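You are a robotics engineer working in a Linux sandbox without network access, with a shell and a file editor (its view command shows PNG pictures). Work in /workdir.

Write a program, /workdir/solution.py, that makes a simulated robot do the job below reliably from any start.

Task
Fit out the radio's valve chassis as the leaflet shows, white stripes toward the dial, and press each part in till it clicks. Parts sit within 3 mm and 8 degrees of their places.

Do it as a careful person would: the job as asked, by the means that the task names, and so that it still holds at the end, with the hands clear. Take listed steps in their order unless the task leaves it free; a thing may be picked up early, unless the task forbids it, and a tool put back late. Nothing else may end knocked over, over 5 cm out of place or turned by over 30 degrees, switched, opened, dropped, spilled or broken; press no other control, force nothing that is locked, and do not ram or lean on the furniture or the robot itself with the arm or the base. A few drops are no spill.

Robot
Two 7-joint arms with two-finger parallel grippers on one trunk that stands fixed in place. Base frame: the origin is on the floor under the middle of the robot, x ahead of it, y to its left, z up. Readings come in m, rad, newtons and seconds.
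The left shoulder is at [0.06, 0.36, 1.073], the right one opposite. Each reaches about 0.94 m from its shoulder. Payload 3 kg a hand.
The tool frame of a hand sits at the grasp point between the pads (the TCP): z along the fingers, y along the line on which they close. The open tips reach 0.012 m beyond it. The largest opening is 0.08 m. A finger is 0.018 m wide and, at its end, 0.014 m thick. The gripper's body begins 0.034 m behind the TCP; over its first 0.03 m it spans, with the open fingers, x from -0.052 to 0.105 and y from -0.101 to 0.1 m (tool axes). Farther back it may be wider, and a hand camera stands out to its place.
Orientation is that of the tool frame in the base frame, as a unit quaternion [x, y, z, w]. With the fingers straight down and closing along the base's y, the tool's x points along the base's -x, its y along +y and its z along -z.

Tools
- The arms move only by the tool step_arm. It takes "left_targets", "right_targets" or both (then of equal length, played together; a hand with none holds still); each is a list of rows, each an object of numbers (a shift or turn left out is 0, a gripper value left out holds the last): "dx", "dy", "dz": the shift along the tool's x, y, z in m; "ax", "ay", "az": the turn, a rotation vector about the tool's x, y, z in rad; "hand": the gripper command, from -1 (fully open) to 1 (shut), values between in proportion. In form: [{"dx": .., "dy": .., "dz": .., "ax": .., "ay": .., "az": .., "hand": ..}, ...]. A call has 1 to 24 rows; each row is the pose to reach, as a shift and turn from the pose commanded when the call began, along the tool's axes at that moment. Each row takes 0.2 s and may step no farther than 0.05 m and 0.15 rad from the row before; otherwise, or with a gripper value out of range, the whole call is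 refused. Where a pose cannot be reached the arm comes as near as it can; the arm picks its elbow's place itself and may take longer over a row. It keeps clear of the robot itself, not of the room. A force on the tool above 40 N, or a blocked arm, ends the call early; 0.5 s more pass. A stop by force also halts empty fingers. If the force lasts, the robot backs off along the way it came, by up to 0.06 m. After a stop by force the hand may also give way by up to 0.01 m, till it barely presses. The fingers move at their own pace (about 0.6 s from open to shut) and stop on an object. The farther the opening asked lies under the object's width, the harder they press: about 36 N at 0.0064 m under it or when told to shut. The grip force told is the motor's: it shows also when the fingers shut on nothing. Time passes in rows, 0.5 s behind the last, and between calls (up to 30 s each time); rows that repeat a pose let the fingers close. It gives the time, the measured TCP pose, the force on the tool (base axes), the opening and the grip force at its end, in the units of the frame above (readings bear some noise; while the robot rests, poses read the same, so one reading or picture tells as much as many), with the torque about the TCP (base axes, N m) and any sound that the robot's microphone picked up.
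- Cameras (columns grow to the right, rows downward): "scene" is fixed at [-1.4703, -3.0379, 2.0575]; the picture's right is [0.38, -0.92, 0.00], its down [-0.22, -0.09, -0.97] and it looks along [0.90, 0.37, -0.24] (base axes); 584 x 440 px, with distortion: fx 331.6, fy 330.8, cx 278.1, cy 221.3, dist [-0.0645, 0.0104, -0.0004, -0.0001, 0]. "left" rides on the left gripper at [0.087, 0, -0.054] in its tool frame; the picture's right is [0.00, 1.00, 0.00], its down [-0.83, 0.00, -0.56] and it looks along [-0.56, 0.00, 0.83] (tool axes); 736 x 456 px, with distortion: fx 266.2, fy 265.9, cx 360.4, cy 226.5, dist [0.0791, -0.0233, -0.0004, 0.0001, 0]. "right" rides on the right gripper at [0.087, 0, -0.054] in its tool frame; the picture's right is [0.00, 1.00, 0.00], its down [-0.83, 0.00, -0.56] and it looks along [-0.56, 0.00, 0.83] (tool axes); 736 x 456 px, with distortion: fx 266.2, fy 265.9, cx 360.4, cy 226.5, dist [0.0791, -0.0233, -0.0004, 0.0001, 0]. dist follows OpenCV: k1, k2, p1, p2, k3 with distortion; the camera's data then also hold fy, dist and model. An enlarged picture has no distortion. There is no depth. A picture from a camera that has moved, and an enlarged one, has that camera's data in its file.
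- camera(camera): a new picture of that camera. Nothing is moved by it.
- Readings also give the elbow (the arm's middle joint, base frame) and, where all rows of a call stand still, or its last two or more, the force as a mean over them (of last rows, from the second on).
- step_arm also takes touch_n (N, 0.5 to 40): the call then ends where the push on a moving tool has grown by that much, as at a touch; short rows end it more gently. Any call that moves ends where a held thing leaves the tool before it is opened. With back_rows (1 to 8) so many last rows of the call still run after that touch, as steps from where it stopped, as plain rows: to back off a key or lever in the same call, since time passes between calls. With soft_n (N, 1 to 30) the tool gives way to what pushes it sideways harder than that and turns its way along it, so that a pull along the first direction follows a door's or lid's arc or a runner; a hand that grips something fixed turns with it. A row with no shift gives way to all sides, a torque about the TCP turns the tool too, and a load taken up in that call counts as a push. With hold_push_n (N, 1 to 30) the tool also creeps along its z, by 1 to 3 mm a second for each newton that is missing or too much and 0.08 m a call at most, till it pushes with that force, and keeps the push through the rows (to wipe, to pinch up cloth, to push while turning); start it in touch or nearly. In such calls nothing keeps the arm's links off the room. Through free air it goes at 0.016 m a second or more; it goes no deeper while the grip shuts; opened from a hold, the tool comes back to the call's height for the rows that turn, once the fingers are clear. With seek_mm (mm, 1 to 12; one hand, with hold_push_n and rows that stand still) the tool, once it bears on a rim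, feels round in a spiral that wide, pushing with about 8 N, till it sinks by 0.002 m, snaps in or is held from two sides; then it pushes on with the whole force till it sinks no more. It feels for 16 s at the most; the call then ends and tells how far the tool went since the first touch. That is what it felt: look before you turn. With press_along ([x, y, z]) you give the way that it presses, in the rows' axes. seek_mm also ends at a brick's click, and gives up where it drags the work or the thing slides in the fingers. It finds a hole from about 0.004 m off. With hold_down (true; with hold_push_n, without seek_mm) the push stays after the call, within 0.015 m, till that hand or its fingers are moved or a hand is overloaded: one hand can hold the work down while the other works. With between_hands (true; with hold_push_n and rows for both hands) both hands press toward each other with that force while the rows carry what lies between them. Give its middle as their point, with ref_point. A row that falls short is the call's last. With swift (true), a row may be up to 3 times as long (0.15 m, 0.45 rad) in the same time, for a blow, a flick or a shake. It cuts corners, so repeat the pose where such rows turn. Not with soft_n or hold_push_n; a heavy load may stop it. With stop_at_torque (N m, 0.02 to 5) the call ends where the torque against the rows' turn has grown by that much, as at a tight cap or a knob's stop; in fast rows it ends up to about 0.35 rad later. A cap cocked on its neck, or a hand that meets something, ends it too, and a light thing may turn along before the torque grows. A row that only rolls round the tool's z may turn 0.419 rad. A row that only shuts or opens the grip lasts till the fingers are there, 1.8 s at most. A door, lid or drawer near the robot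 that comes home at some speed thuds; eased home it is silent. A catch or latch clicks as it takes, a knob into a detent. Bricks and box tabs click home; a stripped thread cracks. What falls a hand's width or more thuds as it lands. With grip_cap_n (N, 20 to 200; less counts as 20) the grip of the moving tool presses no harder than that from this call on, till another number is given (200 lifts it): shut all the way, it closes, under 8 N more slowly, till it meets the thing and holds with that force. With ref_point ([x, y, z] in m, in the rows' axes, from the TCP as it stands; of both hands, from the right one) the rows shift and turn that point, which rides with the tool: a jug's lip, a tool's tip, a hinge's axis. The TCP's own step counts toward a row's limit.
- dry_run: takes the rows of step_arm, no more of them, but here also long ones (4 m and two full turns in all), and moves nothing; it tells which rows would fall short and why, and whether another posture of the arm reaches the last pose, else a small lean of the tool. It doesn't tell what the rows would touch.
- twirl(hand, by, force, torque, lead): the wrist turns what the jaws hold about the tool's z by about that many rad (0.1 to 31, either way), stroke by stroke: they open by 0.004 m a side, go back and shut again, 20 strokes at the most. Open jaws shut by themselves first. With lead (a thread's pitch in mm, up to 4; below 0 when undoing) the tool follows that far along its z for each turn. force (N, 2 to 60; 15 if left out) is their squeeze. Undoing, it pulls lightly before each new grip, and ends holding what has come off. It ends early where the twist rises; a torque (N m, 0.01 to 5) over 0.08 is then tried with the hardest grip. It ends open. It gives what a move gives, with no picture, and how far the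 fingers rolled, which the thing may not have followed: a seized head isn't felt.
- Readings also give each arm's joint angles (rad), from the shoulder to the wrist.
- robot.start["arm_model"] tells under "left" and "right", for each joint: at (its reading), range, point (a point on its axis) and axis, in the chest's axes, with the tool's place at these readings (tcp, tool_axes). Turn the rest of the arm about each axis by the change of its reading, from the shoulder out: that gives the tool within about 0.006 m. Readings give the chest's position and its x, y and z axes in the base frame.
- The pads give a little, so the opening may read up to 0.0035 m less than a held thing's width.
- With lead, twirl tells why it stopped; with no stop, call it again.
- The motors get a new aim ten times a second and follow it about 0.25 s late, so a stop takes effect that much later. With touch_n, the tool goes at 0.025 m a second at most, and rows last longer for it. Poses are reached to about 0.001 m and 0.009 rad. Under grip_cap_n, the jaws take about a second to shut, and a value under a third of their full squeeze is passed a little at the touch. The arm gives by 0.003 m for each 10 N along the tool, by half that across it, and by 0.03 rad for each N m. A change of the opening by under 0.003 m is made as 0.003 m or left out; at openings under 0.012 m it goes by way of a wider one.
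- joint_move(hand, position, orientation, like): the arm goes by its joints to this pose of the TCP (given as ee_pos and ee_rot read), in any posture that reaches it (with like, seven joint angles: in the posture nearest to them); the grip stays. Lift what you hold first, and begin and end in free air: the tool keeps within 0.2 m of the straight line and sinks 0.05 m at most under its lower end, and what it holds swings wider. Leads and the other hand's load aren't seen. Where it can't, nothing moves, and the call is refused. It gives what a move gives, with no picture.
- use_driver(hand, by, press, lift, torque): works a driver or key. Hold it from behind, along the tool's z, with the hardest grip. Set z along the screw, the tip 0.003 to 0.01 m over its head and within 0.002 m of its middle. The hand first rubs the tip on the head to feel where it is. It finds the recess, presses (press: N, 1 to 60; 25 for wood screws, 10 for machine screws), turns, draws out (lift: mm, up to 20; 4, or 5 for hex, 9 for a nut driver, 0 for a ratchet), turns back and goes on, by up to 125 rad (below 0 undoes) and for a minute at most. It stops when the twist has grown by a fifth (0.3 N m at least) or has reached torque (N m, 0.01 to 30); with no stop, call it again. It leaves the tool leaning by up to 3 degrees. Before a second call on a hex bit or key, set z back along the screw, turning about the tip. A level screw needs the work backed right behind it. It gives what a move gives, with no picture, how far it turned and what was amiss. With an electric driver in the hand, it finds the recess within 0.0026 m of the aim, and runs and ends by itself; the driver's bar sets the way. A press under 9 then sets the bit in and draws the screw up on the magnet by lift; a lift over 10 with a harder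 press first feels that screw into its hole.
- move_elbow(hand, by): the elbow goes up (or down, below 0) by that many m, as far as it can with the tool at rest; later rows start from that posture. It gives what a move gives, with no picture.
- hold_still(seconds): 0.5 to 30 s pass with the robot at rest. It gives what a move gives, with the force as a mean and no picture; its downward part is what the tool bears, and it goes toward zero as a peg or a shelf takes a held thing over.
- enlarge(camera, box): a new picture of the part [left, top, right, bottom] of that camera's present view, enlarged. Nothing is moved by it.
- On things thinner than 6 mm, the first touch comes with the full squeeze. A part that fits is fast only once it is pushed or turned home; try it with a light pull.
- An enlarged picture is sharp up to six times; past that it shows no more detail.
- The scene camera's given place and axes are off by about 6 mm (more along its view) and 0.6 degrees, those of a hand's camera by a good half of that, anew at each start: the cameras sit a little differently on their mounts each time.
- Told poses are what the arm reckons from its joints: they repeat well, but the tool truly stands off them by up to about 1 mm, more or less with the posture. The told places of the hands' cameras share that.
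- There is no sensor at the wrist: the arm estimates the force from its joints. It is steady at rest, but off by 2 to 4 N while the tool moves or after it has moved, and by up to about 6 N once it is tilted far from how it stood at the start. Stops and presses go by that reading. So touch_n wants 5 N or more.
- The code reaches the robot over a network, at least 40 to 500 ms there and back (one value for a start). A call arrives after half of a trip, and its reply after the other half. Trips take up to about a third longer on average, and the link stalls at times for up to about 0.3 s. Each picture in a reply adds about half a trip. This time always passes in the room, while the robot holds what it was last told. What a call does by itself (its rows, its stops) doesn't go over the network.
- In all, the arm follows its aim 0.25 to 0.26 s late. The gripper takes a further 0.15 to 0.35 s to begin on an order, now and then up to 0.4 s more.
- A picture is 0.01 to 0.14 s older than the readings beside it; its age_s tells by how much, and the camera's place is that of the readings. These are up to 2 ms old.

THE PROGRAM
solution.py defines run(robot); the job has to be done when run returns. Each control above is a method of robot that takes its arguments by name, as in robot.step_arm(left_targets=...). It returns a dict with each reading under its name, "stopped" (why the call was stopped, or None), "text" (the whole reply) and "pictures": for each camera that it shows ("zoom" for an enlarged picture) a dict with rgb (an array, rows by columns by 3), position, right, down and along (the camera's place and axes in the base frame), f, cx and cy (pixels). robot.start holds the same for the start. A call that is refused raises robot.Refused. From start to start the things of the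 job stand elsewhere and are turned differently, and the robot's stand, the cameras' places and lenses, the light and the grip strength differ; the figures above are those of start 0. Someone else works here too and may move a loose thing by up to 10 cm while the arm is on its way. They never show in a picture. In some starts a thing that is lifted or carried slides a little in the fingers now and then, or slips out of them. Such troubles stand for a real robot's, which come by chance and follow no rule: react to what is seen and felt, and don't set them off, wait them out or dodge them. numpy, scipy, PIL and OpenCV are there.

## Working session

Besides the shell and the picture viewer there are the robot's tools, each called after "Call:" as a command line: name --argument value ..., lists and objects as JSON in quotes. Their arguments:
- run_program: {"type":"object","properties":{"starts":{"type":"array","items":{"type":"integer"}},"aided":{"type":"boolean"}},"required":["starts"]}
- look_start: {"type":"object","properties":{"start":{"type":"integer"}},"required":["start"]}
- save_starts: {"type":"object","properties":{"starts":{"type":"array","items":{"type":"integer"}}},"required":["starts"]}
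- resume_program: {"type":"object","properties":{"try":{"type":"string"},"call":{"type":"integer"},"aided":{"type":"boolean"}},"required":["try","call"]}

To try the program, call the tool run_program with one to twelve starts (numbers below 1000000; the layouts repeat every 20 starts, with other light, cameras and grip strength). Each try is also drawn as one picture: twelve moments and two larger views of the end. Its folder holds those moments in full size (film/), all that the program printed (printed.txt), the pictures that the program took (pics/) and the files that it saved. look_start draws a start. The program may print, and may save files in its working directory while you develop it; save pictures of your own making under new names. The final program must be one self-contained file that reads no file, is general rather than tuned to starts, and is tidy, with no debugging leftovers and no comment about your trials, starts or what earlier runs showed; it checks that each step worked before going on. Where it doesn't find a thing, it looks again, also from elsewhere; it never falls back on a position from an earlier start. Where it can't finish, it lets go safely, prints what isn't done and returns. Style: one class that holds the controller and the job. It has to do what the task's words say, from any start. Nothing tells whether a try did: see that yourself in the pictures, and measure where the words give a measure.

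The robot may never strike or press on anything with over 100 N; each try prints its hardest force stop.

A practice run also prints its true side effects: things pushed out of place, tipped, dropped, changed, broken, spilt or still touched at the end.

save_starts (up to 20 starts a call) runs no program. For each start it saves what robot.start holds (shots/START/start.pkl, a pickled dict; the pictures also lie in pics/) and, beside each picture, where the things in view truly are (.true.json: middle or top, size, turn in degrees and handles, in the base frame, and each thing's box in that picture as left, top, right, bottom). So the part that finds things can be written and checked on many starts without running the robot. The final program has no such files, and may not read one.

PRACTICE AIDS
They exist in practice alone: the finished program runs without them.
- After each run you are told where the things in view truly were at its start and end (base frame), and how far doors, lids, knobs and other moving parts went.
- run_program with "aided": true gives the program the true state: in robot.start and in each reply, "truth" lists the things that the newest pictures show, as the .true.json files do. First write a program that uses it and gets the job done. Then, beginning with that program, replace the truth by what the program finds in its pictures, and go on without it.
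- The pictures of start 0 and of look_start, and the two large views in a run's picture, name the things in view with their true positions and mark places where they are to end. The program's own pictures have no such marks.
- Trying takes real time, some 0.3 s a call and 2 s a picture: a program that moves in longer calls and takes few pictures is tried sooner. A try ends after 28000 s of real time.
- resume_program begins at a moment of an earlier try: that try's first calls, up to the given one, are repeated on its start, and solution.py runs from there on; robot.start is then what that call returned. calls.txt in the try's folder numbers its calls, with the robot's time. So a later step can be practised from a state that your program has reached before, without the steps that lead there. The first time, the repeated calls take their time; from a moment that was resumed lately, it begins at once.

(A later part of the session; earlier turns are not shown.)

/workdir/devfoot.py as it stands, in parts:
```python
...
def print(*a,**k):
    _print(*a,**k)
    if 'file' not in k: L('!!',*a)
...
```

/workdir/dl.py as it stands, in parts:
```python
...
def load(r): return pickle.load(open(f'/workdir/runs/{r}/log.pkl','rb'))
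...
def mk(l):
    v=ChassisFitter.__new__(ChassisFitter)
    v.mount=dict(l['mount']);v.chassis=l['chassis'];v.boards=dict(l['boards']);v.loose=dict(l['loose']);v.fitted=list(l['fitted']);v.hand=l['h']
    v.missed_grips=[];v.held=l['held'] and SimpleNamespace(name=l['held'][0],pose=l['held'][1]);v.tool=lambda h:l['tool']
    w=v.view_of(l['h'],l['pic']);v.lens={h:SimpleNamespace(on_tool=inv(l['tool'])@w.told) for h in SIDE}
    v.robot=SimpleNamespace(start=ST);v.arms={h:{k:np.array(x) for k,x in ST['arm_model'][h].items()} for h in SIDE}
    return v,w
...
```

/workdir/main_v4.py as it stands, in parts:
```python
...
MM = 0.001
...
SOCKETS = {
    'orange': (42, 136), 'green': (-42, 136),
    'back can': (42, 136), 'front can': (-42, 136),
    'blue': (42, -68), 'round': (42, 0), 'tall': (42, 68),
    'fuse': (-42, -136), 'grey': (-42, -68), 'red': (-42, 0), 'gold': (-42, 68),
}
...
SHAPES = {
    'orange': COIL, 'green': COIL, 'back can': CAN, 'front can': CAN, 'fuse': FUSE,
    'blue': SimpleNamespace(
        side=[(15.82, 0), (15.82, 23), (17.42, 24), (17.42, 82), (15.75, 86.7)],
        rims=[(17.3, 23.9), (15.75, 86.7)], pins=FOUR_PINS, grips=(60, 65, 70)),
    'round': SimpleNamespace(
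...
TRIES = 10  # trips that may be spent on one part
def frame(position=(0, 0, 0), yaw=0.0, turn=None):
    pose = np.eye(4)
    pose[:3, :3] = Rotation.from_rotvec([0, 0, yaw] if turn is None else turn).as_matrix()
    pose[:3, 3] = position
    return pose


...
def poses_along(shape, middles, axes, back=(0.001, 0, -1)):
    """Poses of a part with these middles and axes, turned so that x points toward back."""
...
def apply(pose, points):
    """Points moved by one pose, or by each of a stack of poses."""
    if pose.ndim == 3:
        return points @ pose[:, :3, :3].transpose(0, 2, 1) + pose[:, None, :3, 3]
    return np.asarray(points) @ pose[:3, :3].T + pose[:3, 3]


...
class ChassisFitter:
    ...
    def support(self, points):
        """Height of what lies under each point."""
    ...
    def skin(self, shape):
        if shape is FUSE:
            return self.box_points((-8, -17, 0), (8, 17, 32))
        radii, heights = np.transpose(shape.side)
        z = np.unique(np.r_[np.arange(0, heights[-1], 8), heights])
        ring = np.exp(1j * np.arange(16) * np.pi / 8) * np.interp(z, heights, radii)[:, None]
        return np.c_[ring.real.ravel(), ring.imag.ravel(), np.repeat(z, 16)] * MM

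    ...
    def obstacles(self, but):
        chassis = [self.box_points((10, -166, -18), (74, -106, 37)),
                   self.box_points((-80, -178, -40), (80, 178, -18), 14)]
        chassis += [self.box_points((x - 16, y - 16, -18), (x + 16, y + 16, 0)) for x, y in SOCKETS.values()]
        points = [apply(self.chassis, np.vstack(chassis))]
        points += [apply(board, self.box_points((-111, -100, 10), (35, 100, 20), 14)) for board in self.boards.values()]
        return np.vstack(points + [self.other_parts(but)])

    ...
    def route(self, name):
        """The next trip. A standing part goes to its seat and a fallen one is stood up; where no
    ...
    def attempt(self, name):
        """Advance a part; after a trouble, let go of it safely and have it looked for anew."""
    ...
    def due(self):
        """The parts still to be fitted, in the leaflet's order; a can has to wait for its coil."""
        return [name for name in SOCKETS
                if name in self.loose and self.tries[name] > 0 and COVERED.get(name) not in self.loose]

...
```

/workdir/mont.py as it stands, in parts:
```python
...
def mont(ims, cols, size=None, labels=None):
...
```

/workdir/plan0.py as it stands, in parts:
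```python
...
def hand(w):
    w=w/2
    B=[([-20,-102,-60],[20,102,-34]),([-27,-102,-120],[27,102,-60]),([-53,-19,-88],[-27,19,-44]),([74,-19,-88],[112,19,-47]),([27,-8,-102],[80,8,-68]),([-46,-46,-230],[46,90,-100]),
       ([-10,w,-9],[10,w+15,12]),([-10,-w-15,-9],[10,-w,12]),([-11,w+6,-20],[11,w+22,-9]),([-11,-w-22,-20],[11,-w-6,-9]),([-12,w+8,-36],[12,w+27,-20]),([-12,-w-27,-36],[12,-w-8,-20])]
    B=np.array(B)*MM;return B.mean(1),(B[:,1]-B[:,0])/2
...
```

Call:
run_program --starts '[60,61,62,63,64,65,66,67,68,69]'

```text
start 60: the program ran to its end; ended at 966 s after 490 calls; force stops 0; side effects: none; picture: runs/032_start60/film.png
truly, at the start (base frame, m): valve chassis middle [0.77, 0.109, 0.79], turned -87.0 degrees; gold radio valve middle [0.675, 0.369, 0.805], turned -104.0 degrees; red radio valve middle [0.649, 0.498, 0.8], turned -59.0 degrees; grey radio valve middle [0.662, 0.434, 0.808], turned -69.0 degrees; tall clear radio valve middle [0.72, 0.513, 0.818], turned -49.0 degrees; round clear radio valve middle [0.733, 0.448, 0.806], turned -94.0 degrees; green coil middle [0.65, -0.264, 0.797], turned -72.0 degrees; orange coil middle [0.667, -0.133, 0.797], turned -117.0 degrees; blue capacitor middle [0.739, -0.142, 0.806], turned -82.0 degrees; white fuse plug middle [0.658, -0.198, 0.78], turned -97.0 degrees; screening can middle [0.809, -0.178, 0.798], turned -97.0 degrees; screening can middle [0.799, -0.257, 0.798], turned -97.0 degrees; coil board middle [0.731, -0.208, 0.756], turned -97.0 degrees; valve board middle [0.733, 0.448, 0.756], turned -79.0 degrees
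truly, at the end (base frame, m): valve chassis middle [0.77, 0.109, 0.79], turned -87.0 degrees; gold radio valve middle [0.731, 0.175, 0.837], turned -87.0 degrees; red radio valve middle [0.734, 0.107, 0.832], turned -86.0 degrees; grey radio valve middle [0.738, 0.039, 0.84], turned -87.0 degrees; tall clear radio valve middle [0.815, 0.179, 0.85], turned -87.0 degrees; round clear radio valve middle [0.818, 0.112, 0.838], turned -87.0 degrees; green coil middle [0.727, 0.243, 0.829], turned -87.0 degrees; orange coil middle [0.811, 0.247, 0.829], turned -86.0 degrees; blue capacitor middle [0.822, 0.044, 0.838], turned -87.0 degrees; white fuse plug middle [0.742, -0.029, 0.812], turned -87.0 degrees; screening can middle [0.811, 0.247, 0.831], turned -84.0 degrees; screening can middle [0.727, 0.243, 0.831], turned -89.0 degrees; valve board middle [0.733, 0.448, 0.756], turned -79.0 degrees
orange: it slipped out of the fingers
fuse: it does not sit right
All parts are fitted.

start 61: the program ran to its end; ended at 735 s after 363 calls; force stops 0; side effects: none; picture: runs/032_start61/film.png
truly, at the start (base frame, m): valve chassis middle [0.781, 0.133, 0.79], turned -90.0 degrees; gold radio valve middle [0.687, 0.371, 0.805], turned -116.0 degrees; red radio valve middle [0.689, 0.503, 0.8], turned -71.0 degrees; grey radio valve middle [0.688, 0.437, 0.808], turned -81.0 degrees; tall clear radio valve middle [0.762, 0.502, 0.818], turned -61.0 degrees; round clear radio valve middle [0.761, 0.436, 0.806], turned -106.0 degrees; green coil middle [0.696, -0.274, 0.797], turned -63.0 degrees; orange coil middle [0.691, -0.142, 0.797], turned -108.0 degrees; blue capacitor middle [0.764, -0.139, 0.806], turned -73.0 degrees; white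 fuse plug middle [0.693, -0.208, 0.78], turned -88.0 degrees; screening can middle [0.839, -0.162, 0.798], turned -88.0 degrees; screening can middle [0.842, -0.242, 0.798], turned -88.0 degrees; coil board middle [0.766, -0.205, 0.756], turned -88.0 degrees; valve board middle [0.761, 0.436, 0.756], turned -91.0 degrees
truly, at the end (base frame, m): valve chassis middle [0.781, 0.133, 0.79], turned -90.0 degrees; gold radio valve middle [0.745, 0.201, 0.837], turned -90.0 degrees; red radio valve middle [0.745, 0.133, 0.832], turned -89.0 degrees; grey radio valve middle [0.745, 0.065, 0.84], turned -90.0 degrees; tall clear radio valve middle [0.829, 0.201, 0.85], turned -91.0 degrees; round clear radio valve middle [0.829, 0.133, 0.838], turned -90.0 degrees; green coil middle [0.745, 0.269, 0.829], turned -90.0 degrees; orange coil middle [0.829, 0.269, 0.829], turned -90.0 degrees; blue capacitor middle [0.829, 0.065, 0.838], turned -90.0 degrees; white fuse plug middle [0.745, -0.003, 0.812], turned -90.0 degrees; screening can middle [0.829, 0.269, 0.831], turned -88.0 degrees; screening can middle [0.745, 0.269, 0.831], turned -90.0 degrees; valve board middle [0.761, 0.436, 0.756], turned -91.0 degrees
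All parts are fitted.

start 62: the program ran to its end; ended at 733 s after 371 calls; force stops 0; side effects: none; picture: runs/032_start62/film.png
truly, at the start (base frame, m): valve chassis middle [0.795, 0.121, 0.79], turned -94.0 degrees; gold radio valve middle [0.686, 0.383, 0.805], turned -109.0 degrees; red radio valve middle [0.672, 0.514, 0.8], turned -64.0 degrees; grey radio valve middle [0.679, 0.449, 0.808], turned -74.0 degrees; tall clear radio valve middle [0.745, 0.522, 0.818], turned -54.0 degrees; round clear radio valve middle [0.751, 0.456, 0.806], turned -99.0 degrees; green coil middle [0.687, -0.285, 0.797], turned -63.0 degrees; orange coil middle [0.681, -0.153, 0.797], turned -108.0 degrees; blue capacitor middle [0.754, -0.15, 0.806], turned -73.0 degrees; white fuse plug middle [0.684, -0.219, 0.78], turned -88.0 degrees; screening can middle [0.829, -0.173, 0.798], turned -88.0 degrees; screening can middle [0.832, -0.253, 0.798], turned -88.0 degrees; coil board middle [0.757, -0.216, 0.756], turned -88.0 degrees; valve board middle [0.751, 0.456, 0.756], turned -84.0 degrees
truly, at the end (base frame, m): valve chassis middle [0.795, 0.121, 0.79], turned -94.0 degrees; gold radio valve middle [0.764, 0.191, 0.837], turned -94.0 degrees; red radio valve middle [0.759, 0.123, 0.832], turned -94.0 degrees; grey radio valve middle [0.755, 0.055, 0.84], turned -94.0 degrees; tall clear radio valve middle [0.848, 0.186, 0.85], turned -94.0 degrees; round clear radio valve middle [0.843, 0.118, 0.838], turned -93.0 degrees; green coil middle [0.768, 0.259, 0.829], turned -94.0 degrees; orange coil middle [0.852, 0.253, 0.829], turned -94.0 degrees; blue capacitor middle [0.839, 0.05, 0.838], turned -93.0 degrees; white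 fuse plug middle [0.751, -0.012, 0.812], turned -94.0 degrees; screening can middle [0.852, 0.253, 0.831], turned -93.0 degrees; screening can middle [0.768, 0.259, 0.831], turned -94.0 degrees; valve board middle [0.751, 0.456, 0.756], turned -84.0 degrees
All parts are fitted.

start 63: the program ran to its end; ended at 688 s after 366 calls; force stops 0; side effects: none; picture: runs/032_start63/film.png
truly, at the start (base frame, m): valve chassis middle [0.792, 0.111, 0.79], turned -95.0 degrees; gold radio valve middle [0.702, 0.379, 0.805], turned -123.0 degrees; red radio valve middle [0.72, 0.51, 0.8], turned -78.0 degrees; grey radio valve middle [0.711, 0.444, 0.808], turned -88.0 degrees; tall clear radio valve middle [0.792, 0.5, 0.818], turned -68.0 degrees; round clear radio valve middle [0.783, 0.434, 0.806], turned -113.0 degrees; green coil middle [0.654, -0.278, 0.797], turned -68.0 degrees; orange coil middle [0.661, -0.146, 0.797], turned -113.0 degrees; blue capacitor middle [0.734, -0.15, 0.806], turned -78.0 degrees; white fuse plug middle [0.657, -0.212, 0.78], turned -93.0 degrees; screening can middle [0.806, -0.18, 0.798], turned -93.0 degrees; screening can middle [0.802, -0.26, 0.798], turned -93.0 degrees; coil board middle [0.73, -0.216, 0.756], turned -93.0 degrees
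truly, at the end (base frame, m): valve chassis middle [0.792, 0.111, 0.79], turned -95.0 degrees; gold radio valve middle [0.762, 0.182, 0.837], turned -95.0 degrees; red radio valve middle [0.756, 0.114, 0.832], turned -94.0 degrees; grey radio valve middle [0.75, 0.046, 0.84], turned -95.0 degrees; tall clear radio valve middle [0.846, 0.175, 0.85], turned -95.0 degrees; round clear radio valve middle [0.84, 0.107, 0.838], turned -94.0 degrees; green coil middle [0.768, 0.249, 0.829], turned -94.0 degrees; orange coil middle [0.851, 0.242, 0.829], turned -95.0 degrees; blue capacitor middle [0.834, 0.039, 0.838], turned -94.0 degrees; white fuse plug middle [0.745, -0.022, 0.812], turned -95.0 degrees; screening can middle [0.851, 0.242, 0.831], turned -96.0 degrees; screening can middle [0.768, 0.249, 0.831], turned -97.0 degrees
truly, parts that move: book mailer front wall turns from 90 (shut) to 0 (open) degrees: 0 at the start, 0 to 0 on the way, 0 at the end
front can: the hand did not get there (stopped in row 2 (right hand): the force on the tool changed by as much as was asked; the commanded pose now lies on the row's line, as far along as the tool got)
All parts are fitted.

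start 64: the program ran to its end; ended at 726 s after 346 calls; force stops 0; side effects: none; picture: runs/032_start64/film.png
truly, at the start (base frame, m): valve chassis middle [0.766, 0.132, 0.79], turned -91.0 degrees; gold radio valve middle [0.705, 0.384, 0.805], turned -109.0 degrees; red radio valve middle [0.69, 0.516, 0.8], turned -64.0 degrees; grey radio valve middle [0.698, 0.45, 0.808], turned -74.0 degrees; tall clear radio valve middle [0.763, 0.524, 0.818], turned -54.0 degrees; round clear radio valve middle [0.77, 0.458, 0.806], turned -99.0 degrees; green coil middle [0.656, -0.263, 0.797], turned -71.0 degrees; orange coil middle [0.67, -0.132, 0.797], turned -116.0 degrees; blue capacitor middle [0.743, -0.14, 0.806], turned -81.0 degrees; white fuse plug middle [0.663, -0.198, 0.78], turned -96.0 degrees; screening can middle [0.814, -0.174, 0.798], turned -96.0 degrees; screening can middle [0.805, -0.253, 0.798], turned -96.0 degrees; coil board middle [0.736, -0.206, 0.756], turned -96.0 degrees
truly, at the end (base frame, m): valve chassis middle [0.766, 0.132, 0.79], turned -91.0 degrees; gold radio valve middle [0.731, 0.2, 0.837], turned -91.0 degrees; red radio valve middle [0.73, 0.132, 0.832], turned -91.0 degrees; grey radio valve middle [0.729, 0.064, 0.84], turned -91.0 degrees; tall clear radio valve middle [0.815, 0.199, 0.85], turned -91.0 degrees; round clear radio valve middle [0.814, 0.131, 0.838], turned -91.0 degrees; green coil middle [0.733, 0.268, 0.829], turned -92.0 degrees; orange coil middle [0.817, 0.267, 0.829], turned -91.0 degrees; blue capacitor middle [0.813, 0.063, 0.838], turned -91.0 degrees; white fuse plug middle [0.727, -0.004, 0.812], turned -91.0 degrees; screening can middle [0.817, 0.267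, 0.831], turned -90.0 degrees; screening can middle [0.733, 0.268, 0.831], turned -91.0 degrees; valve board middle [0.77, 0.458, 0.756], turned -84.0 degrees
All parts are fitted.

start 65: the program ran to its end; ended at 741 s after 340 calls; force stops 0; side effects: none; picture: runs/032_start65/film.png
truly, at the start (base frame, m): valve chassis middle [0.778, 0.126, 0.79], turned -93.0 degrees; gold radio valve middle [0.698, 0.37, 0.805], turned -115.0 degrees; red radio valve middle [0.699, 0.502, 0.8], turned -70.0 degrees; grey radio valve middle [0.699, 0.436, 0.808], turned -80.0 degrees; tall clear radio valve middle [0.772, 0.501, 0.818], turned -60.0 degrees; round clear radio valve middle [0.772, 0.435, 0.806], turned -105.0 degrees; green coil middle [0.667, -0.262, 0.797], turned -66.0 degrees; orange coil middle [0.669, -0.13, 0.797], turned -111.0 degrees; blue capacitor middle [0.742, -0.131, 0.806], turned -76.0 degrees; white fuse plug middle [0.668, -0.196, 0.78], turned -91.0 degrees; screening can middle [0.815, -0.158, 0.798], turned -91.0 degrees; screening can middle [0.814, -0.238, 0.798], turned -91.0 degrees; valve board middle [0.772, 0.435, 0.756], turned -90.0 degrees; coil board middle [0.741, -0.197, 0.756], turned -91.0 degrees
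truly, at the end (base frame, m): valve chassis middle [0.778, 0.126, 0.79], turned -93.0 degrees; gold radio valve middle [0.745, 0.196, 0.837], turned -93.0 degrees; red radio valve middle [0.742, 0.128, 0.832], turned -93.0 degrees; grey radio valve middle [0.738, 0.06, 0.84], turned -92.0 degrees; tall clear radio valve middle [0.829, 0.192, 0.85], turned -93.0 degrees; round clear radio valve middle [0.826, 0.124, 0.838], turned -93.0 degrees; orange coil middle [0.832, 0.26, 0.829], turned -93.0 degrees; blue capacitor middle [0.823, 0.056, 0.838], turned -93.0 degrees; white fuse plug middle [0.735, -0.008, 0.812], turned -93.0 degrees; screening can middle [0.832, 0.26, 0.831], turned -93.0 degrees; screening can middle [0.748, 0.264, 0.831], turned -94.0 degrees; valve board middle [0.772, 0.435, 0.756], turned -90.0 degrees
All parts are fitted.

start 66: the program ran to its end; ended at 736 s after 338 calls; force stops 0; side effects: none; picture: runs/032_start66/film.png
truly, at the start (base frame, m): valve chassis middle [0.776, 0.115, 0.79], turned -89.0 degrees; gold radio valve middle [0.679, 0.383, 0.805], turned -121.0 degrees; red radio valve middle [0.692, 0.514, 0.8], turned -76.0 degrees; grey radio valve middle [0.686, 0.448, 0.808], turned -86.0 degrees; tall clear radio valve middle [0.765, 0.507, 0.818], turned -66.0 degrees; round clear radio valve middle [0.758, 0.441, 0.806], turned -111.0 degrees; green coil middle [0.667, -0.27, 0.797], turned -70.0 degrees; orange coil middle [0.678, -0.138, 0.797], turned -115.0 degrees; blue capacitor middle [0.751, -0.144, 0.806], turned -80.0 degrees; white fuse plug middle [0.673, -0.204, 0.78], turned -95.0 degrees; screening can middle [0.822, -0.177, 0.798], turned -95.0 degrees;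 screening can middle [0.816, -0.256, 0.798], turned -95.0 degrees; coil board middle [0.745, -0.21, 0.756], turned -95.0 degrees; valve board middle [0.758, 0.441, 0.756], turned -96.0 degrees
truly, at the end (base frame, m): valve chassis middle [0.776, 0.115, 0.79], turned -89.0 degrees; gold radio valve middle [0.739, 0.182, 0.837], turned -89.0 degrees; red radio valve middle [0.74, 0.114, 0.832], turned -89.0 degrees; grey radio valve middle [0.741, 0.046, 0.84], turned -89.0 degrees; tall clear radio valve middle [0.823, 0.183, 0.85], turned -89.0 degrees; round clear radio valve middle [0.824, 0.115, 0.838], turned -89.0 degrees; green coil middle [0.738, 0.25, 0.829], turned -89.0 degrees; orange coil middle [0.822, 0.251, 0.829], turned -89.0 degrees; blue capacitor middle [0.825, 0.047, 0.838], turned -90.0 degrees; white fuse plug middle [0.742, -0.022, 0.812], turned -89.0 degrees; screening can middle [0.822, 0.251, 0.831], turned -90.0 degrees; screening can middle [0.738, 0.25, 0.831], turned -90.0 degrees; valve board middle [0.758, 0.441, 0.756], turned -96.0 degrees
All parts are fitted.

start 67: the program ran to its end; ended at 715 s after 345 calls; force stops 0; side effects: none; picture: runs/032_start67/film.png
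truly, at the start (base frame, m): valve chassis middle [0.77, 0.111, 0.79], turned -90.0 degrees; gold radio valve middle [0.666, 0.381, 0.805], turned -121.0 degrees; red radio valve middle [0.68, 0.512, 0.8], turned -76.0 degrees; grey radio valve middle [0.673, 0.446, 0.808], turned -86.0 degrees; tall clear radio valve middle [0.753, 0.504, 0.818], turned -66.0 degrees; round clear radio valve middle [0.746, 0.439, 0.806], turned -111.0 degrees; green coil middle [0.677, -0.286, 0.797], turned -63.0 degrees; orange coil middle [0.672, -0.154, 0.797], turned -108.0 degrees; blue capacitor middle [0.745, -0.151, 0.806], turned -73.0 degrees; white fuse plug middle [0.674, -0.22, 0.78], turned -88.0 degrees; screening can middle [0.82, -0.174, 0.798], turned -88.0 degrees; screening can middle [0.823, -0.254, 0.798], turned -88.0 degrees; coil board middle [0.747, -0.217, 0.756], turned -88.0 degrees; valve board middle [0.746, 0.439, 0.756], turned -96.0 degrees
truly, at the end (base frame, m): valve chassis middle [0.77, 0.111, 0.79], turned -90.0 degrees; gold radio valve middle [0.734, 0.178, 0.837], turned -89.0 degrees; red radio valve middle [0.734, 0.11, 0.832], turned -89.0 degrees; grey radio valve middle [0.735, 0.042, 0.84], turned -90.0 degrees; tall clear radio valve middle [0.818, 0.179, 0.85], turned -90.0 degrees; round clear radio valve middle [0.818, 0.111, 0.838], turned -89.0 degrees; green coil middle [0.733, 0.246, 0.829], turned -90.0 degrees; orange coil middle [0.817, 0.247, 0.829], turned -90.0 degrees; blue capacitor middle [0.819, 0.043, 0.838], turned -89.0 degrees; white fuse plug middle [0.735, -0.025, 0.812], turned -90.0 degrees; screening can middle [0.817, 0.247, 0.831], turned -89.0 degrees; screening can middle [0.733, 0.246, 0.831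], turned -90.0 degrees; valve board middle [0.746, 0.439, 0.756], turned -96.0 degrees
All parts are fitted.

start 68: the program ran to its end; ended at 648 s after 366 calls; force stops 0; side effects: none; picture: runs/032_start68/film.png
truly, at the start (base frame, m): valve chassis middle [0.763, 0.122, 0.79], turned -93.0 degrees; gold radio valve middle [0.645, 0.385, 0.805], turned -110.0 degrees; red radio valve middle [0.634, 0.517, 0.8], turned -65.0 degrees; grey radio valve middle [0.639, 0.451, 0.808], turned -75.0 degrees; tall clear radio valve middle [0.706, 0.523, 0.818], turned -55.0 degrees; round clear radio valve middle [0.712, 0.457, 0.806], turned -100.0 degrees; green coil middle [0.671, -0.284, 0.797], turned -64.0 degrees; orange coil middle [0.668, -0.152, 0.797], turned -109.0 degrees; blue capacitor middle [0.741, -0.151, 0.806], turned -74.0 degrees; white fuse plug middle [0.67, -0.218, 0.78], turned -89.0 degrees; screening can middle [0.816, -0.175, 0.798], turned -89.0 degrees; screening can middle [0.817, -0.255, 0.798], turned -89.0 degrees; coil board middle [0.743, -0.217, 0.756], turned -89.0 degrees; valve board middle [0.712, 0.457, 0.756], turned -85.0 degrees
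truly, at the end (base frame, m): valve chassis middle [0.763, 0.122, 0.79], turned -93.0 degrees; gold radio valve middle [0.731, 0.191, 0.837], turned -93.0 degrees; red radio valve middle [0.727, 0.123, 0.832], turned -93.0 degrees; grey radio valve middle [0.724, 0.056, 0.84], turned -93.0 degrees; tall clear radio valve middle [0.815, 0.187, 0.85], turned -94.0 degrees; round clear radio valve middle [0.811, 0.119, 0.838], turned -93.0 degrees; orange coil middle [0.818, 0.255, 0.829], turned -93.0 degrees; blue capacitor middle [0.808, 0.051, 0.838], turned -93.0 degrees; white fuse plug middle [0.72, -0.012, 0.812], turned -93.0 degrees; screening can middle [0.818, 0.255, 0.831], turned -94.0 degrees; screening can middle [0.734, 0.259, 0.831], turned -94.0 degrees; valve board middle [0.712, 0.457, 0.756], turned -85.0 degrees
truly, parts that move: book mailer front wall turns from 90 (shut) to 0 (open) degrees: 0 at the start, 0 to 0 on the way, 0 at the end; book mailer left front ear turns from 90 (shut) to 0 (open) degrees: -0 at the start, -0 to -0 on the way, -0 at the end
All parts are fitted.

start 69: the program ran to its end; ended at 778 s after 380 calls; force stops 0; side effects: none; picture: runs/032_start69/film.png
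truly, at the start (base frame, m): valve chassis middle [0.79, 0.11, 0.79], turned -94.0 degrees; gold radio valve middle [0.635, 0.384, 0.805], turned -114.0 degrees; red radio valve middle [0.633, 0.516, 0.8], turned -69.0 degrees; grey radio valve middle [0.634, 0.45, 0.808], turned -79.0 degrees; tall clear radio valve middle [0.706, 0.517, 0.818], turned -59.0 degrees; round clear radio valve middle [0.707, 0.451, 0.806], turned -104.0 degrees; green coil middle [0.675, -0.266, 0.797], turned -65.0 degrees; orange coil middle [0.675, -0.134, 0.797], turned -110.0 degrees; blue capacitor middle [0.748, -0.134, 0.806], turned -75.0 degrees; white fuse plug middle [0.675, -0.2, 0.78], turned -90.0 degrees; screening can middle [0.822, -0.16, 0.798], turned -90.0 degrees; screening can middle [0.822, -0.24, 0.798], turned -90.0 degrees; valve board middle [0.707, 0.451, 0.756], turned -89.0 degrees; coil board middle [0.748, -0.2, 0.756], turned -90.0 degrees
truly, at the end (base frame, m): valve chassis middle [0.79, 0.11, 0.79], turned -94.0 degrees; gold radio valve middle [0.759, 0.181, 0.837], turned -95.0 degrees; red radio valve middle [0.754, 0.113, 0.832], turned -94.0 degrees; grey radio valve middle [0.749, 0.045, 0.84], turned -94.0 degrees; tall clear radio valve middle [0.842, 0.175, 0.85], turned -94.0 degrees; round clear radio valve middle [0.838, 0.107, 0.838], turned -94.0 degrees; orange coil middle [0.847, 0.243, 0.829], turned -94.0 degrees; blue capacitor middle [0.833, 0.039, 0.838], turned -93.0 degrees; white fuse plug middle [0.744, -0.022, 0.812], turned -94.0 degrees; screening can middle [0.847, 0.243, 0.831], turned -94.0 degrees; screening can middle [0.764, 0.249, 0.831], turned -94.0 degrees; valve board middle [0.707, 0.451, 0.756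], turned -89.0 degrees
back can: it slipped out of the fingers
All parts are fitted.
```

```bash
cd /workdir; ls runs/032_start65 runs/032_start65/pics | head -100 | tr '\n' ' '; cat mont.py; cat runs/032_start65/pics/$(ls runs/032_start65/pics | grep json | sed -n 20p)
```

```text
runs/032_start65: calls.txt film film.png pics printed.txt solution.py  runs/032_start65/pics: 000_left.json 000_left.png 000_right.json 000_right.png 000_scene.json 000_scene.png 007_zoom.json 007_zoom.png 010_zoom.json 010_zoom.png 012_zoom.json 012_zoom.png 015_zoom.json 015_zoom.png 018_zoom.json 018_zoom.png 025_zoom.json 025_zoom.png 028_zoom.json 028_zoom.png 030_zoom.json 030_zoom.png 033_zoom.json 033_zoom.png 036_zoom.json 036_zoom.png 040_zoom.json 040_zoom.png 044_zoom.json 044_zoom.png 054_zoom.json 054_zoom.png 061_zoom.json 061_zoom.png 067_zoom.json 067_zoom.png 071_zoom.json 071_zoom.png 080_zoom.json 080_zoom.png 087_zoom.json 087_zoom.png 095_zoom.json 095_zoom.png 099_zoom.json 099_zoom.png 109_zoom.json 109_zoom.png 116_zoom.json 116_zoom.png 124_zoom.json 124_zoom.png 127_zoom.json 127_zoom.png 138_zoom.json 138_zoom.png 140_zoom.json 140_zoom.png 148_zoom.json 148_zoom.png 155_zoom.json 155_zoom.png 158_zoom.json 158_zoom.png 167_zoom.json 167_zoom.png 174_zoom.json 174_zoom.png 181_zoom.json 181_zoom.png 184_zoom.json 184_zoom.png 194_zoom.json 194_zoom.png 197_zoom.json 197_zoom.png 204_zoom.json 204_zoom.png 210_zoom.json 210_zoom.png 213_zoom.json 213_zoom.png 223_zoom.json 223_zoom.png 232_zoom.json 232_zoom.png 237_zoom.json 237_zoom.png 240_zoom.json 240_zoom.png 250_zoom.json import cv2, numpy as np, sys
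def mont(ims, cols, size=None, labels=None):
    if size is None: size=(max(i.shape[1] for i in ims), max(i.shape[0] for i in ims))
    out=[]
    for k,i in enumerate(ims):
        s=min(size[0]/i.shape[1], size[1]/i.shape[0])
        j=cv2.resize(i,None,fx=s,fy=s,interpolation=cv2.INTER_AREA if s<1 else cv2.INTER_CUBIC)
        c=np.zeros((size[1],size[0],3),np.uint8); j=j[:size[1],:size[0]]; c[:j.shape[0],:j.shape[1]]=j
        if labels: cv2.putText(c,str(labels[k]),(4,16),0,0.55,(0,255,255),1,cv2.LINE_AA)
        out.append(c)
    while len(out)%cols: out.append(np.zeros_like(out[0]))
    return np.vstack([np.hstack(out[r:r+cols]) for r in range(0,len(out),cols)])
{"position": [0.6672, 0.318, 0.8586], "right": [0.5415, 0.8407, 0.0013], "down": [0.0855, -0.0566, 0.9947], "along": [0.8363, -0.5386, -0.1025], "f": 377.8, "cx": 369.8, "cy": 243.6, "age_s": 0.02}
```

```bash
cd /workdir && cat > chk.py <<'EOF'
# python chk.py out cols w h run:call,call ...   montage of a try's own pictures
import sys,cv2,glob,numpy as np
from mont import mont
ims=[];L=[]
for a in sys.argv[5:]:
    r,c=a.split(':');fs=sorted(glob.glob(f'runs/{r}/pics/*_zoom.png'))
    lo,hi=map(int,c.split('-'))
    for f in fs:
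        n=int(f.split('/')[-1][:3])
        if lo<=n<=hi: ims.append((255*(cv2.imread(f)[::-1,::-1]/255)**.75).astype(np.uint8));L.append(f'{r[9:]}:{n}')
cv2.imwrite(sys.argv[1],mont(ims,int(sys.argv[2]),(int(sys.argv[3]),int(sys.argv[4])),L));print(len(ims))
EOF
python chk.py v/c.png 6 260 162 032_start65:75-205
```

```text
20
```

View /workdir/v/c.png

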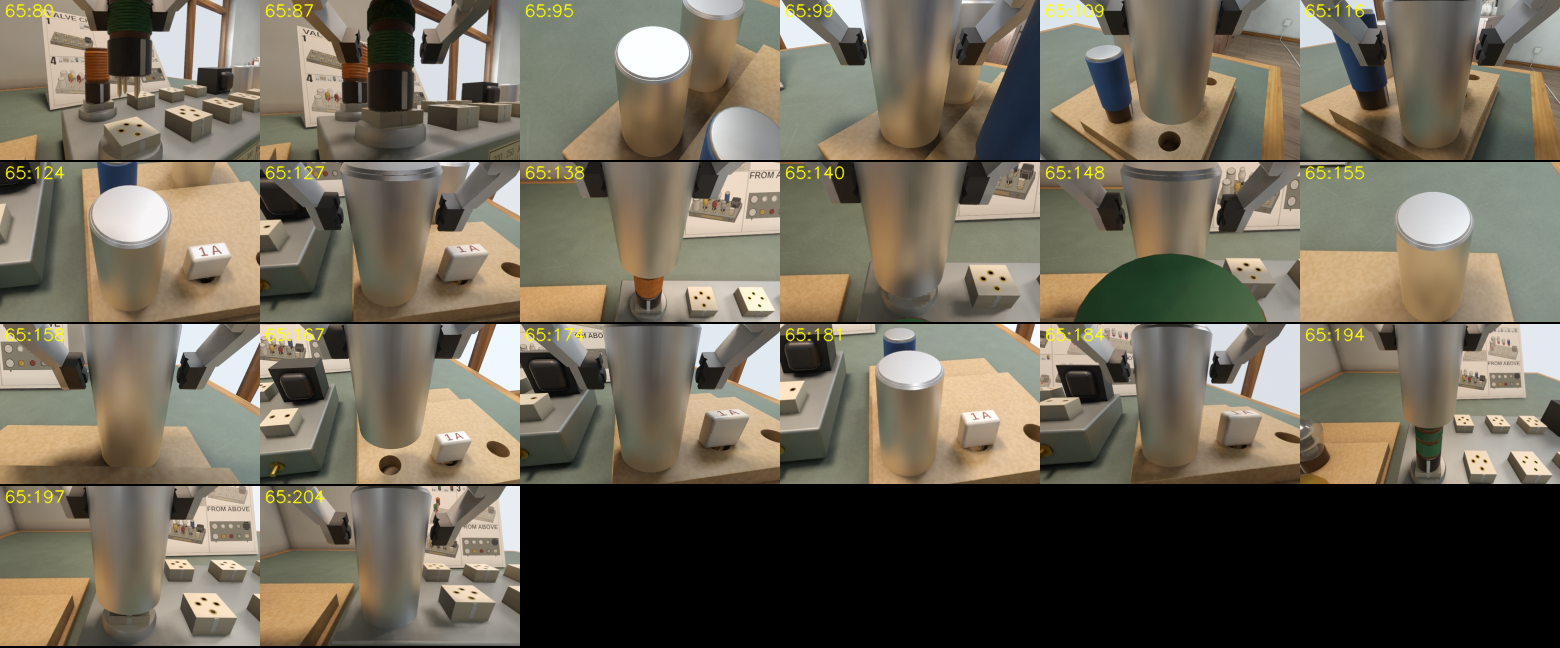

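```bash
cd /workdir && python chk.py v/c.png 8 196 122 032_start68:195-235 032_start69:115-250 032_start63:170-260; sed -n 150,215p runs/032_start63/calls.txt | awk '{printf "%s:%s:%s ",$1,$2,substr($4,1,5)}'
```

```text
51
150:297.3:enlar 151:300.5:joint 152:302.0:step_ 153:302.1:enlar 154:303.2:step_ 155:309.1:step_ 156:309.2:enlar 157:310.4:step_ 158:311.4:step_ 159:312.5:step_ 160:314.3:step_ 161:315.7:step_ 162:318.2:step_ 163:320.8:step_ 164:326.6:step_ 165:326.7:enlar 166:328.6:step_ 167:329.6:step_ 168:330.7:step_ 169:333.9:step_ 170:336.3:step_ 171:336.4:enlar 172:338.0:step_ 173:339.6:step_ 174:342.6:joint 175:345.4:joint 176:346.7:step_ 177:346.8:enlar 178:348.0:step_ 179:352.8:step_ 180:352.9:enlar 181:354.1:step_ 182:355.1:step_ 183:356.2:step_ 184:358.0:step_ 185:359.7:step_ 186:361.9:step_ 187:365.3:step_ 188:369.1:step_ 189:369.3:enlar 190:373.2:step_ 191:373.3:enlar 192:374.6:step_ 193:375.7:step_ 194:378.9:step_ 195:381.4:step_ 196:383.9:step_ 197:384.0:enlar 198:385.3:step_ 199:386.8:step_ 200:389.8:joint 201:391.0:step_ 202:391.1:enlar 203:393.1:step_ 204:398.6:step_ 205:398.7:enlar 206:399.8:step_ 207:400.9:step_ 208:402.7:step_ 209:404.1:step_ 210:406.4:step_ 211:408.6:step_ 212:413.9:step_ 213:414.0:enlar 214:415.6:step_ 215:415.7:enlar 
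```

View /workdir/v/c.png

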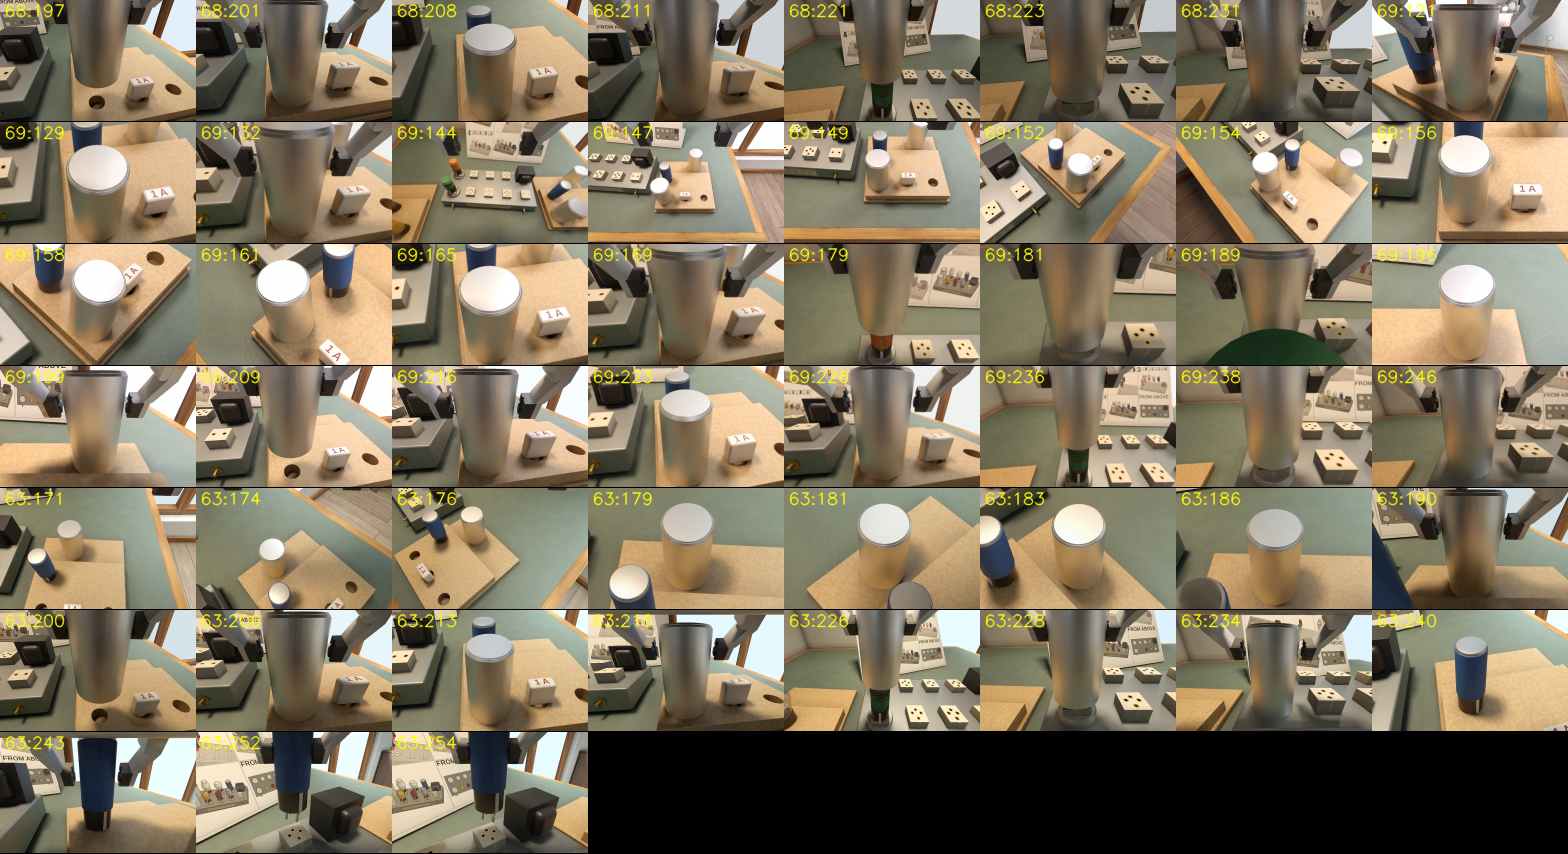

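```bash
cd /workdir && python chk.py v/c.png 6 260 162 032_start63:150-171 032_start60:36-100 ; cp v/c.png v/c1.png; python chk.py v/c2.png 6 260 162 032_start60:365-420; python - <<'EOF'
import cv2,numpy as np
cv2.imwrite('/workdir/v/c.png',np.vstack([cv2.imread('/workdir/v/c1.png'),cv2.imread('/workdir/v/c2.png')]))
EOF
```

```text
19
10
```

View /workdir/v/c.png

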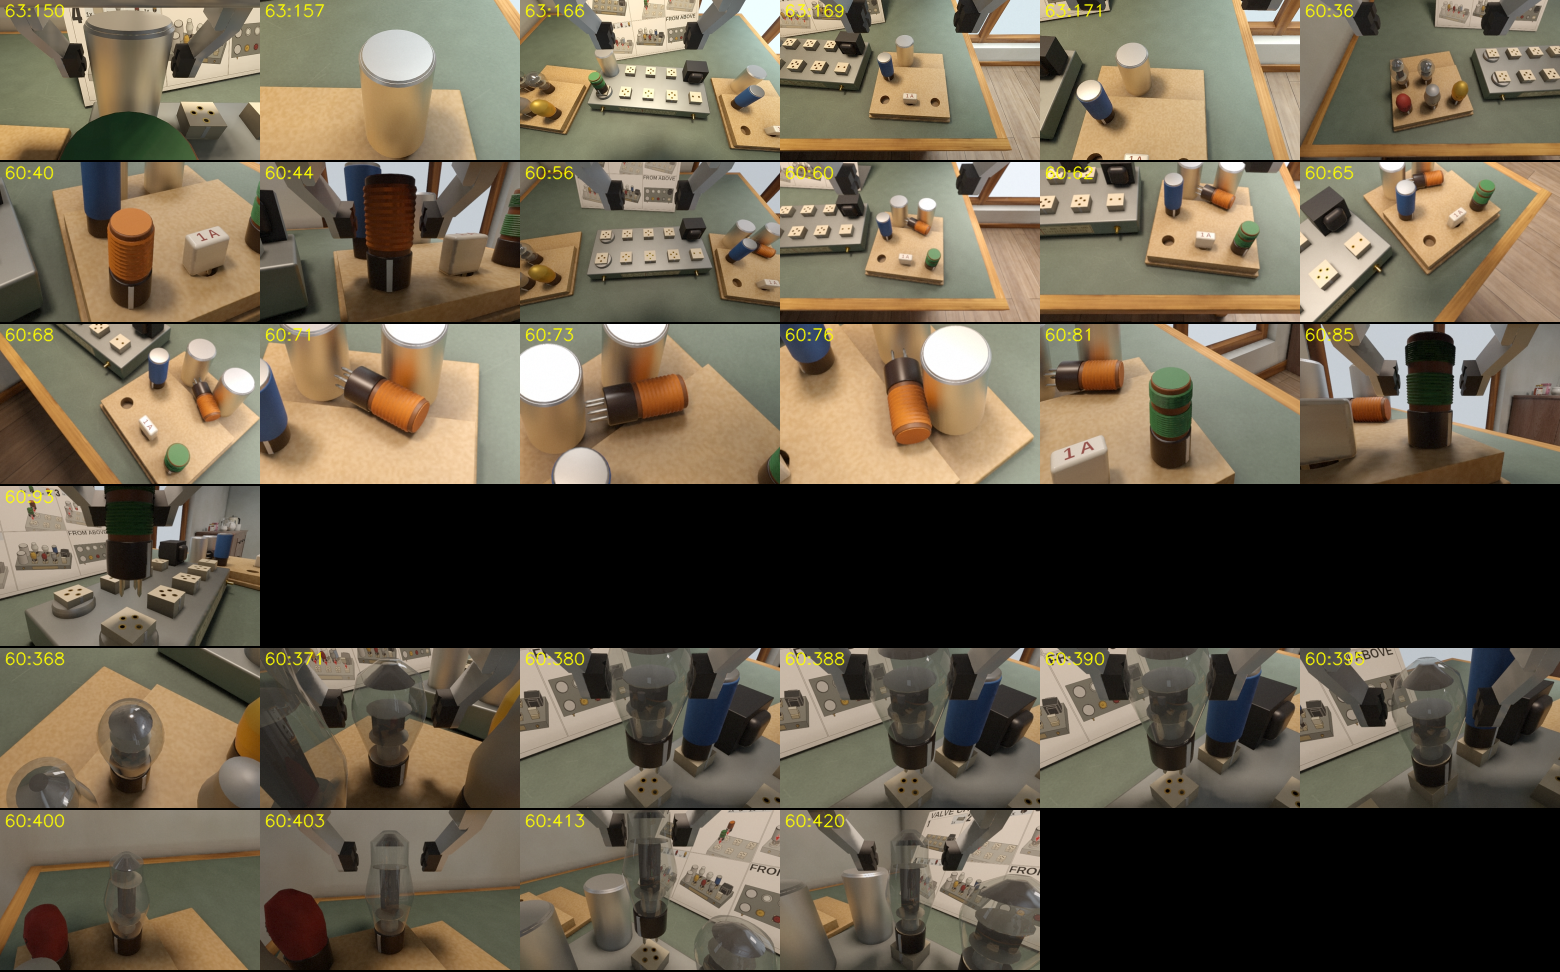

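```bash
cd /workdir && python chk.py v/c.png 9 174 108 032_start60:94-365 032_start60:421-460
```

```text
57
```

View /workdir/v/c.png

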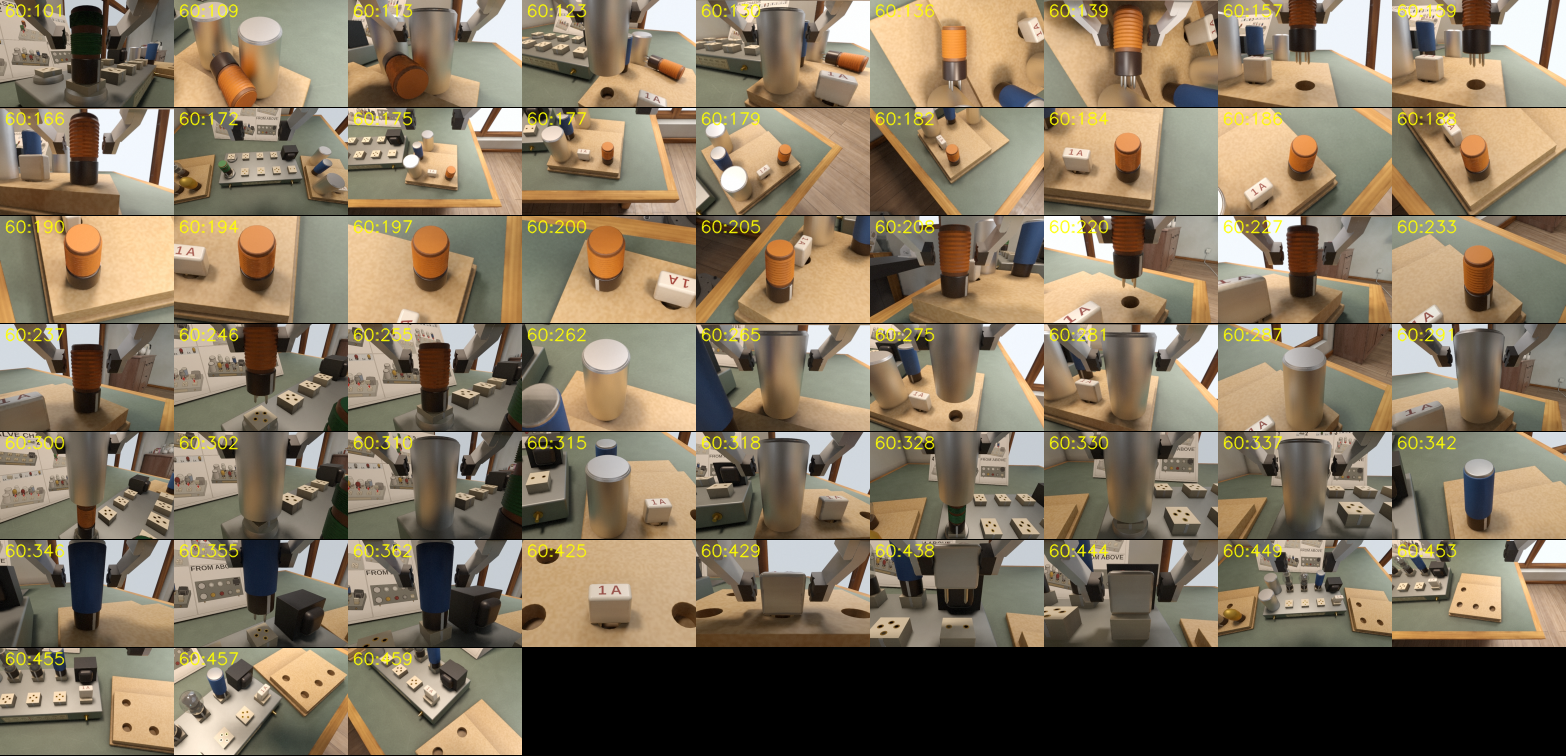

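```bash
cd /workdir; cat > t27.py <<'EOF'
# offline: a part lies near its store; does the job loop finish, and in the leaflet's order?
from dl import *
from multiprocessing import Pool
STEP=dict(zip(SOCKETS,[2,2,3,3,3,3,3,4,4,4,4]));R=['014_start5','014_start11','014_start15','014_start17','014_start18','014_start34','016_start8','016_start9','016_start10','015_start3']
L0=[[l for l in load(r) if l['tag'].startswith('sight')][0] for r in R]
def f(seed):
    g=np.random.default_rng(seed);v,_=mk(L0[seed%10]);N=list(SOCKETS);k=g.integers(7);n=N[k];sh=SHAPES[n]
    for m in N[:k]: v.fitted.append(m);del v.loose[m]
    while True:
        mid=v.loose[n][:3,3]+np.r_[g.uniform(-.09,.09,2),0];ax=frame(yaw=g.uniform(0,6.28))[:3,0];s=v.support(mid+np.outer([-.03,0,.03],ax))
        mid[2]=s[1]+max(sh.side)[0]*MM;T=poses_along(sh,mid[None],ax)[0]
        if np.ptp(s)==0 and mid[0]>.6 and cdist(apply(T,v.skin(sh)),v.obstacles(n)[v.obstacles(n)[:,2]>s[1]+.003]).min()>.004: break
    v.loose[n]=T
    if v.route(n): return seed,n,'free'
    v.unsure=set();v.clicked=set();v.tries=dict.fromkeys(SOCKETS,TRIES);v.troubles=();log=[]
    v.survey_chassis=lambda:None;v.search_part=lambda n:True
    def carry(m,t): log.append(m[:3]+':'+t.hand[0]+t.kind[0]);v.loose[m]=t.target;return t.kind=='seat'
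    v.carry=carry;t0=time.time()
    while any(v.attempt(m) for m in v.due()): pass
    st=[STEP[m] for m in v.fitted]
    return seed,n,'unfinished' if v.loose else 'in order' if st==sorted(st) else 'out of order',' '.join(log),'%.0fs'%(time.time()-t0)
if __name__=='__main__':
    S=eval(sys.argv[1]);res=Pool(2).map(f,S,1)
    for r in res:
        if r[2]!='free': print(*r)
    print(collections.Counter(r[2] for r in res));print([r[0] for r in res if r[2]!='free'])
EOF
export OMP_NUM_THREADS=1 OPENBLAS_NUM_THREADS=1; time python t27.py "range(60)"
```

```text
4 round out of order tal:ls fus:ls gre:ls rou:lb rou:lp rou:ls red:ls gol:ls 15s
7 tall unfinished fus:rs gre:ls red:ls gol:ls 10s
10 round out of order tal:ls fus:ls gre:ls rou:lb rou:lp rou:ls red:ls gol:ls 24s
13 tall out of order fus:rs gre:ls red:ls tal:lp tal:ls gol:ls 8s
21 back can in order fro:rp bac:rb bac:lf bac:ls fro:ls blu:ls rou:ls tal:ls fus:rs gre:ls red:ls gol:ls 14s
23 orange in order gre:rp gre:ls fro:rp ora:rb ora:rp ora:ls bac:rp bac:ls fro:ls blu:ls rou:ls tal:ls fus:rs gre:ls red:ls gol:ls 30s
27 orange out of order gre:ls fro:rp fro:ls blu:ls ora:lb ora:lp ora:ls bac:rp bac:ls rou:ls tal:ls fus:rs gre:ls red:ls gol:ls 49s
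32 tall out of order fus:rs gre:ls tal:lb tal:lp tal:ls red:ls gol:ls 25s
36 back can unfinished fro:rp fro:ls blu:ls rou:ls tal:ls fus:rs gre:ls red:ls gol:ls 24s
43 front can unfinished blu:ls rou:ls tal:ls fus:rs gre:ls red:ls gol:ls 15s
50 round out of order tal:ls fus:ls gre:ls rou:lb rou:lp rou:ls red:ls gol:ls 17s
51 back can in order fro:rp fro:ls blu:ls bac:rb bac:lp bac:ls rou:ls tal:ls fus:rs gre:ls red:ls gol:ls 17s
52 tall unfinished fus:rs gre:ls red:ls gol:ls 18s
55 tall out of order fus:rs gre:ls tal:lb tal:lp tal:ls red:ls gol:ls 20s
56 back can in order fro:rp bac:rb bac:lf bac:ls fro:ls blu:ls rou:ls tal:ls fus:rs gre:ls red:ls gol:ls 12s
57 orange out of order gre:ls fro:rp fro:ls blu:ls ora:rb ora:lp ora:ls bac:rp bac:ls rou:ls tal:ls fus:rs gre:ls red:ls gol:ls 47s
Counter({'free': 44, 'out of order': 8, 'unfinished': 4, 'in order': 4})
[4, 7, 10, 13, 21, 23, 27, 32, 36, 43, 50, 51, 52, 55, 56, 57]
real	4m41.316s
user	8m30.355s
sys	0m0.664s
```

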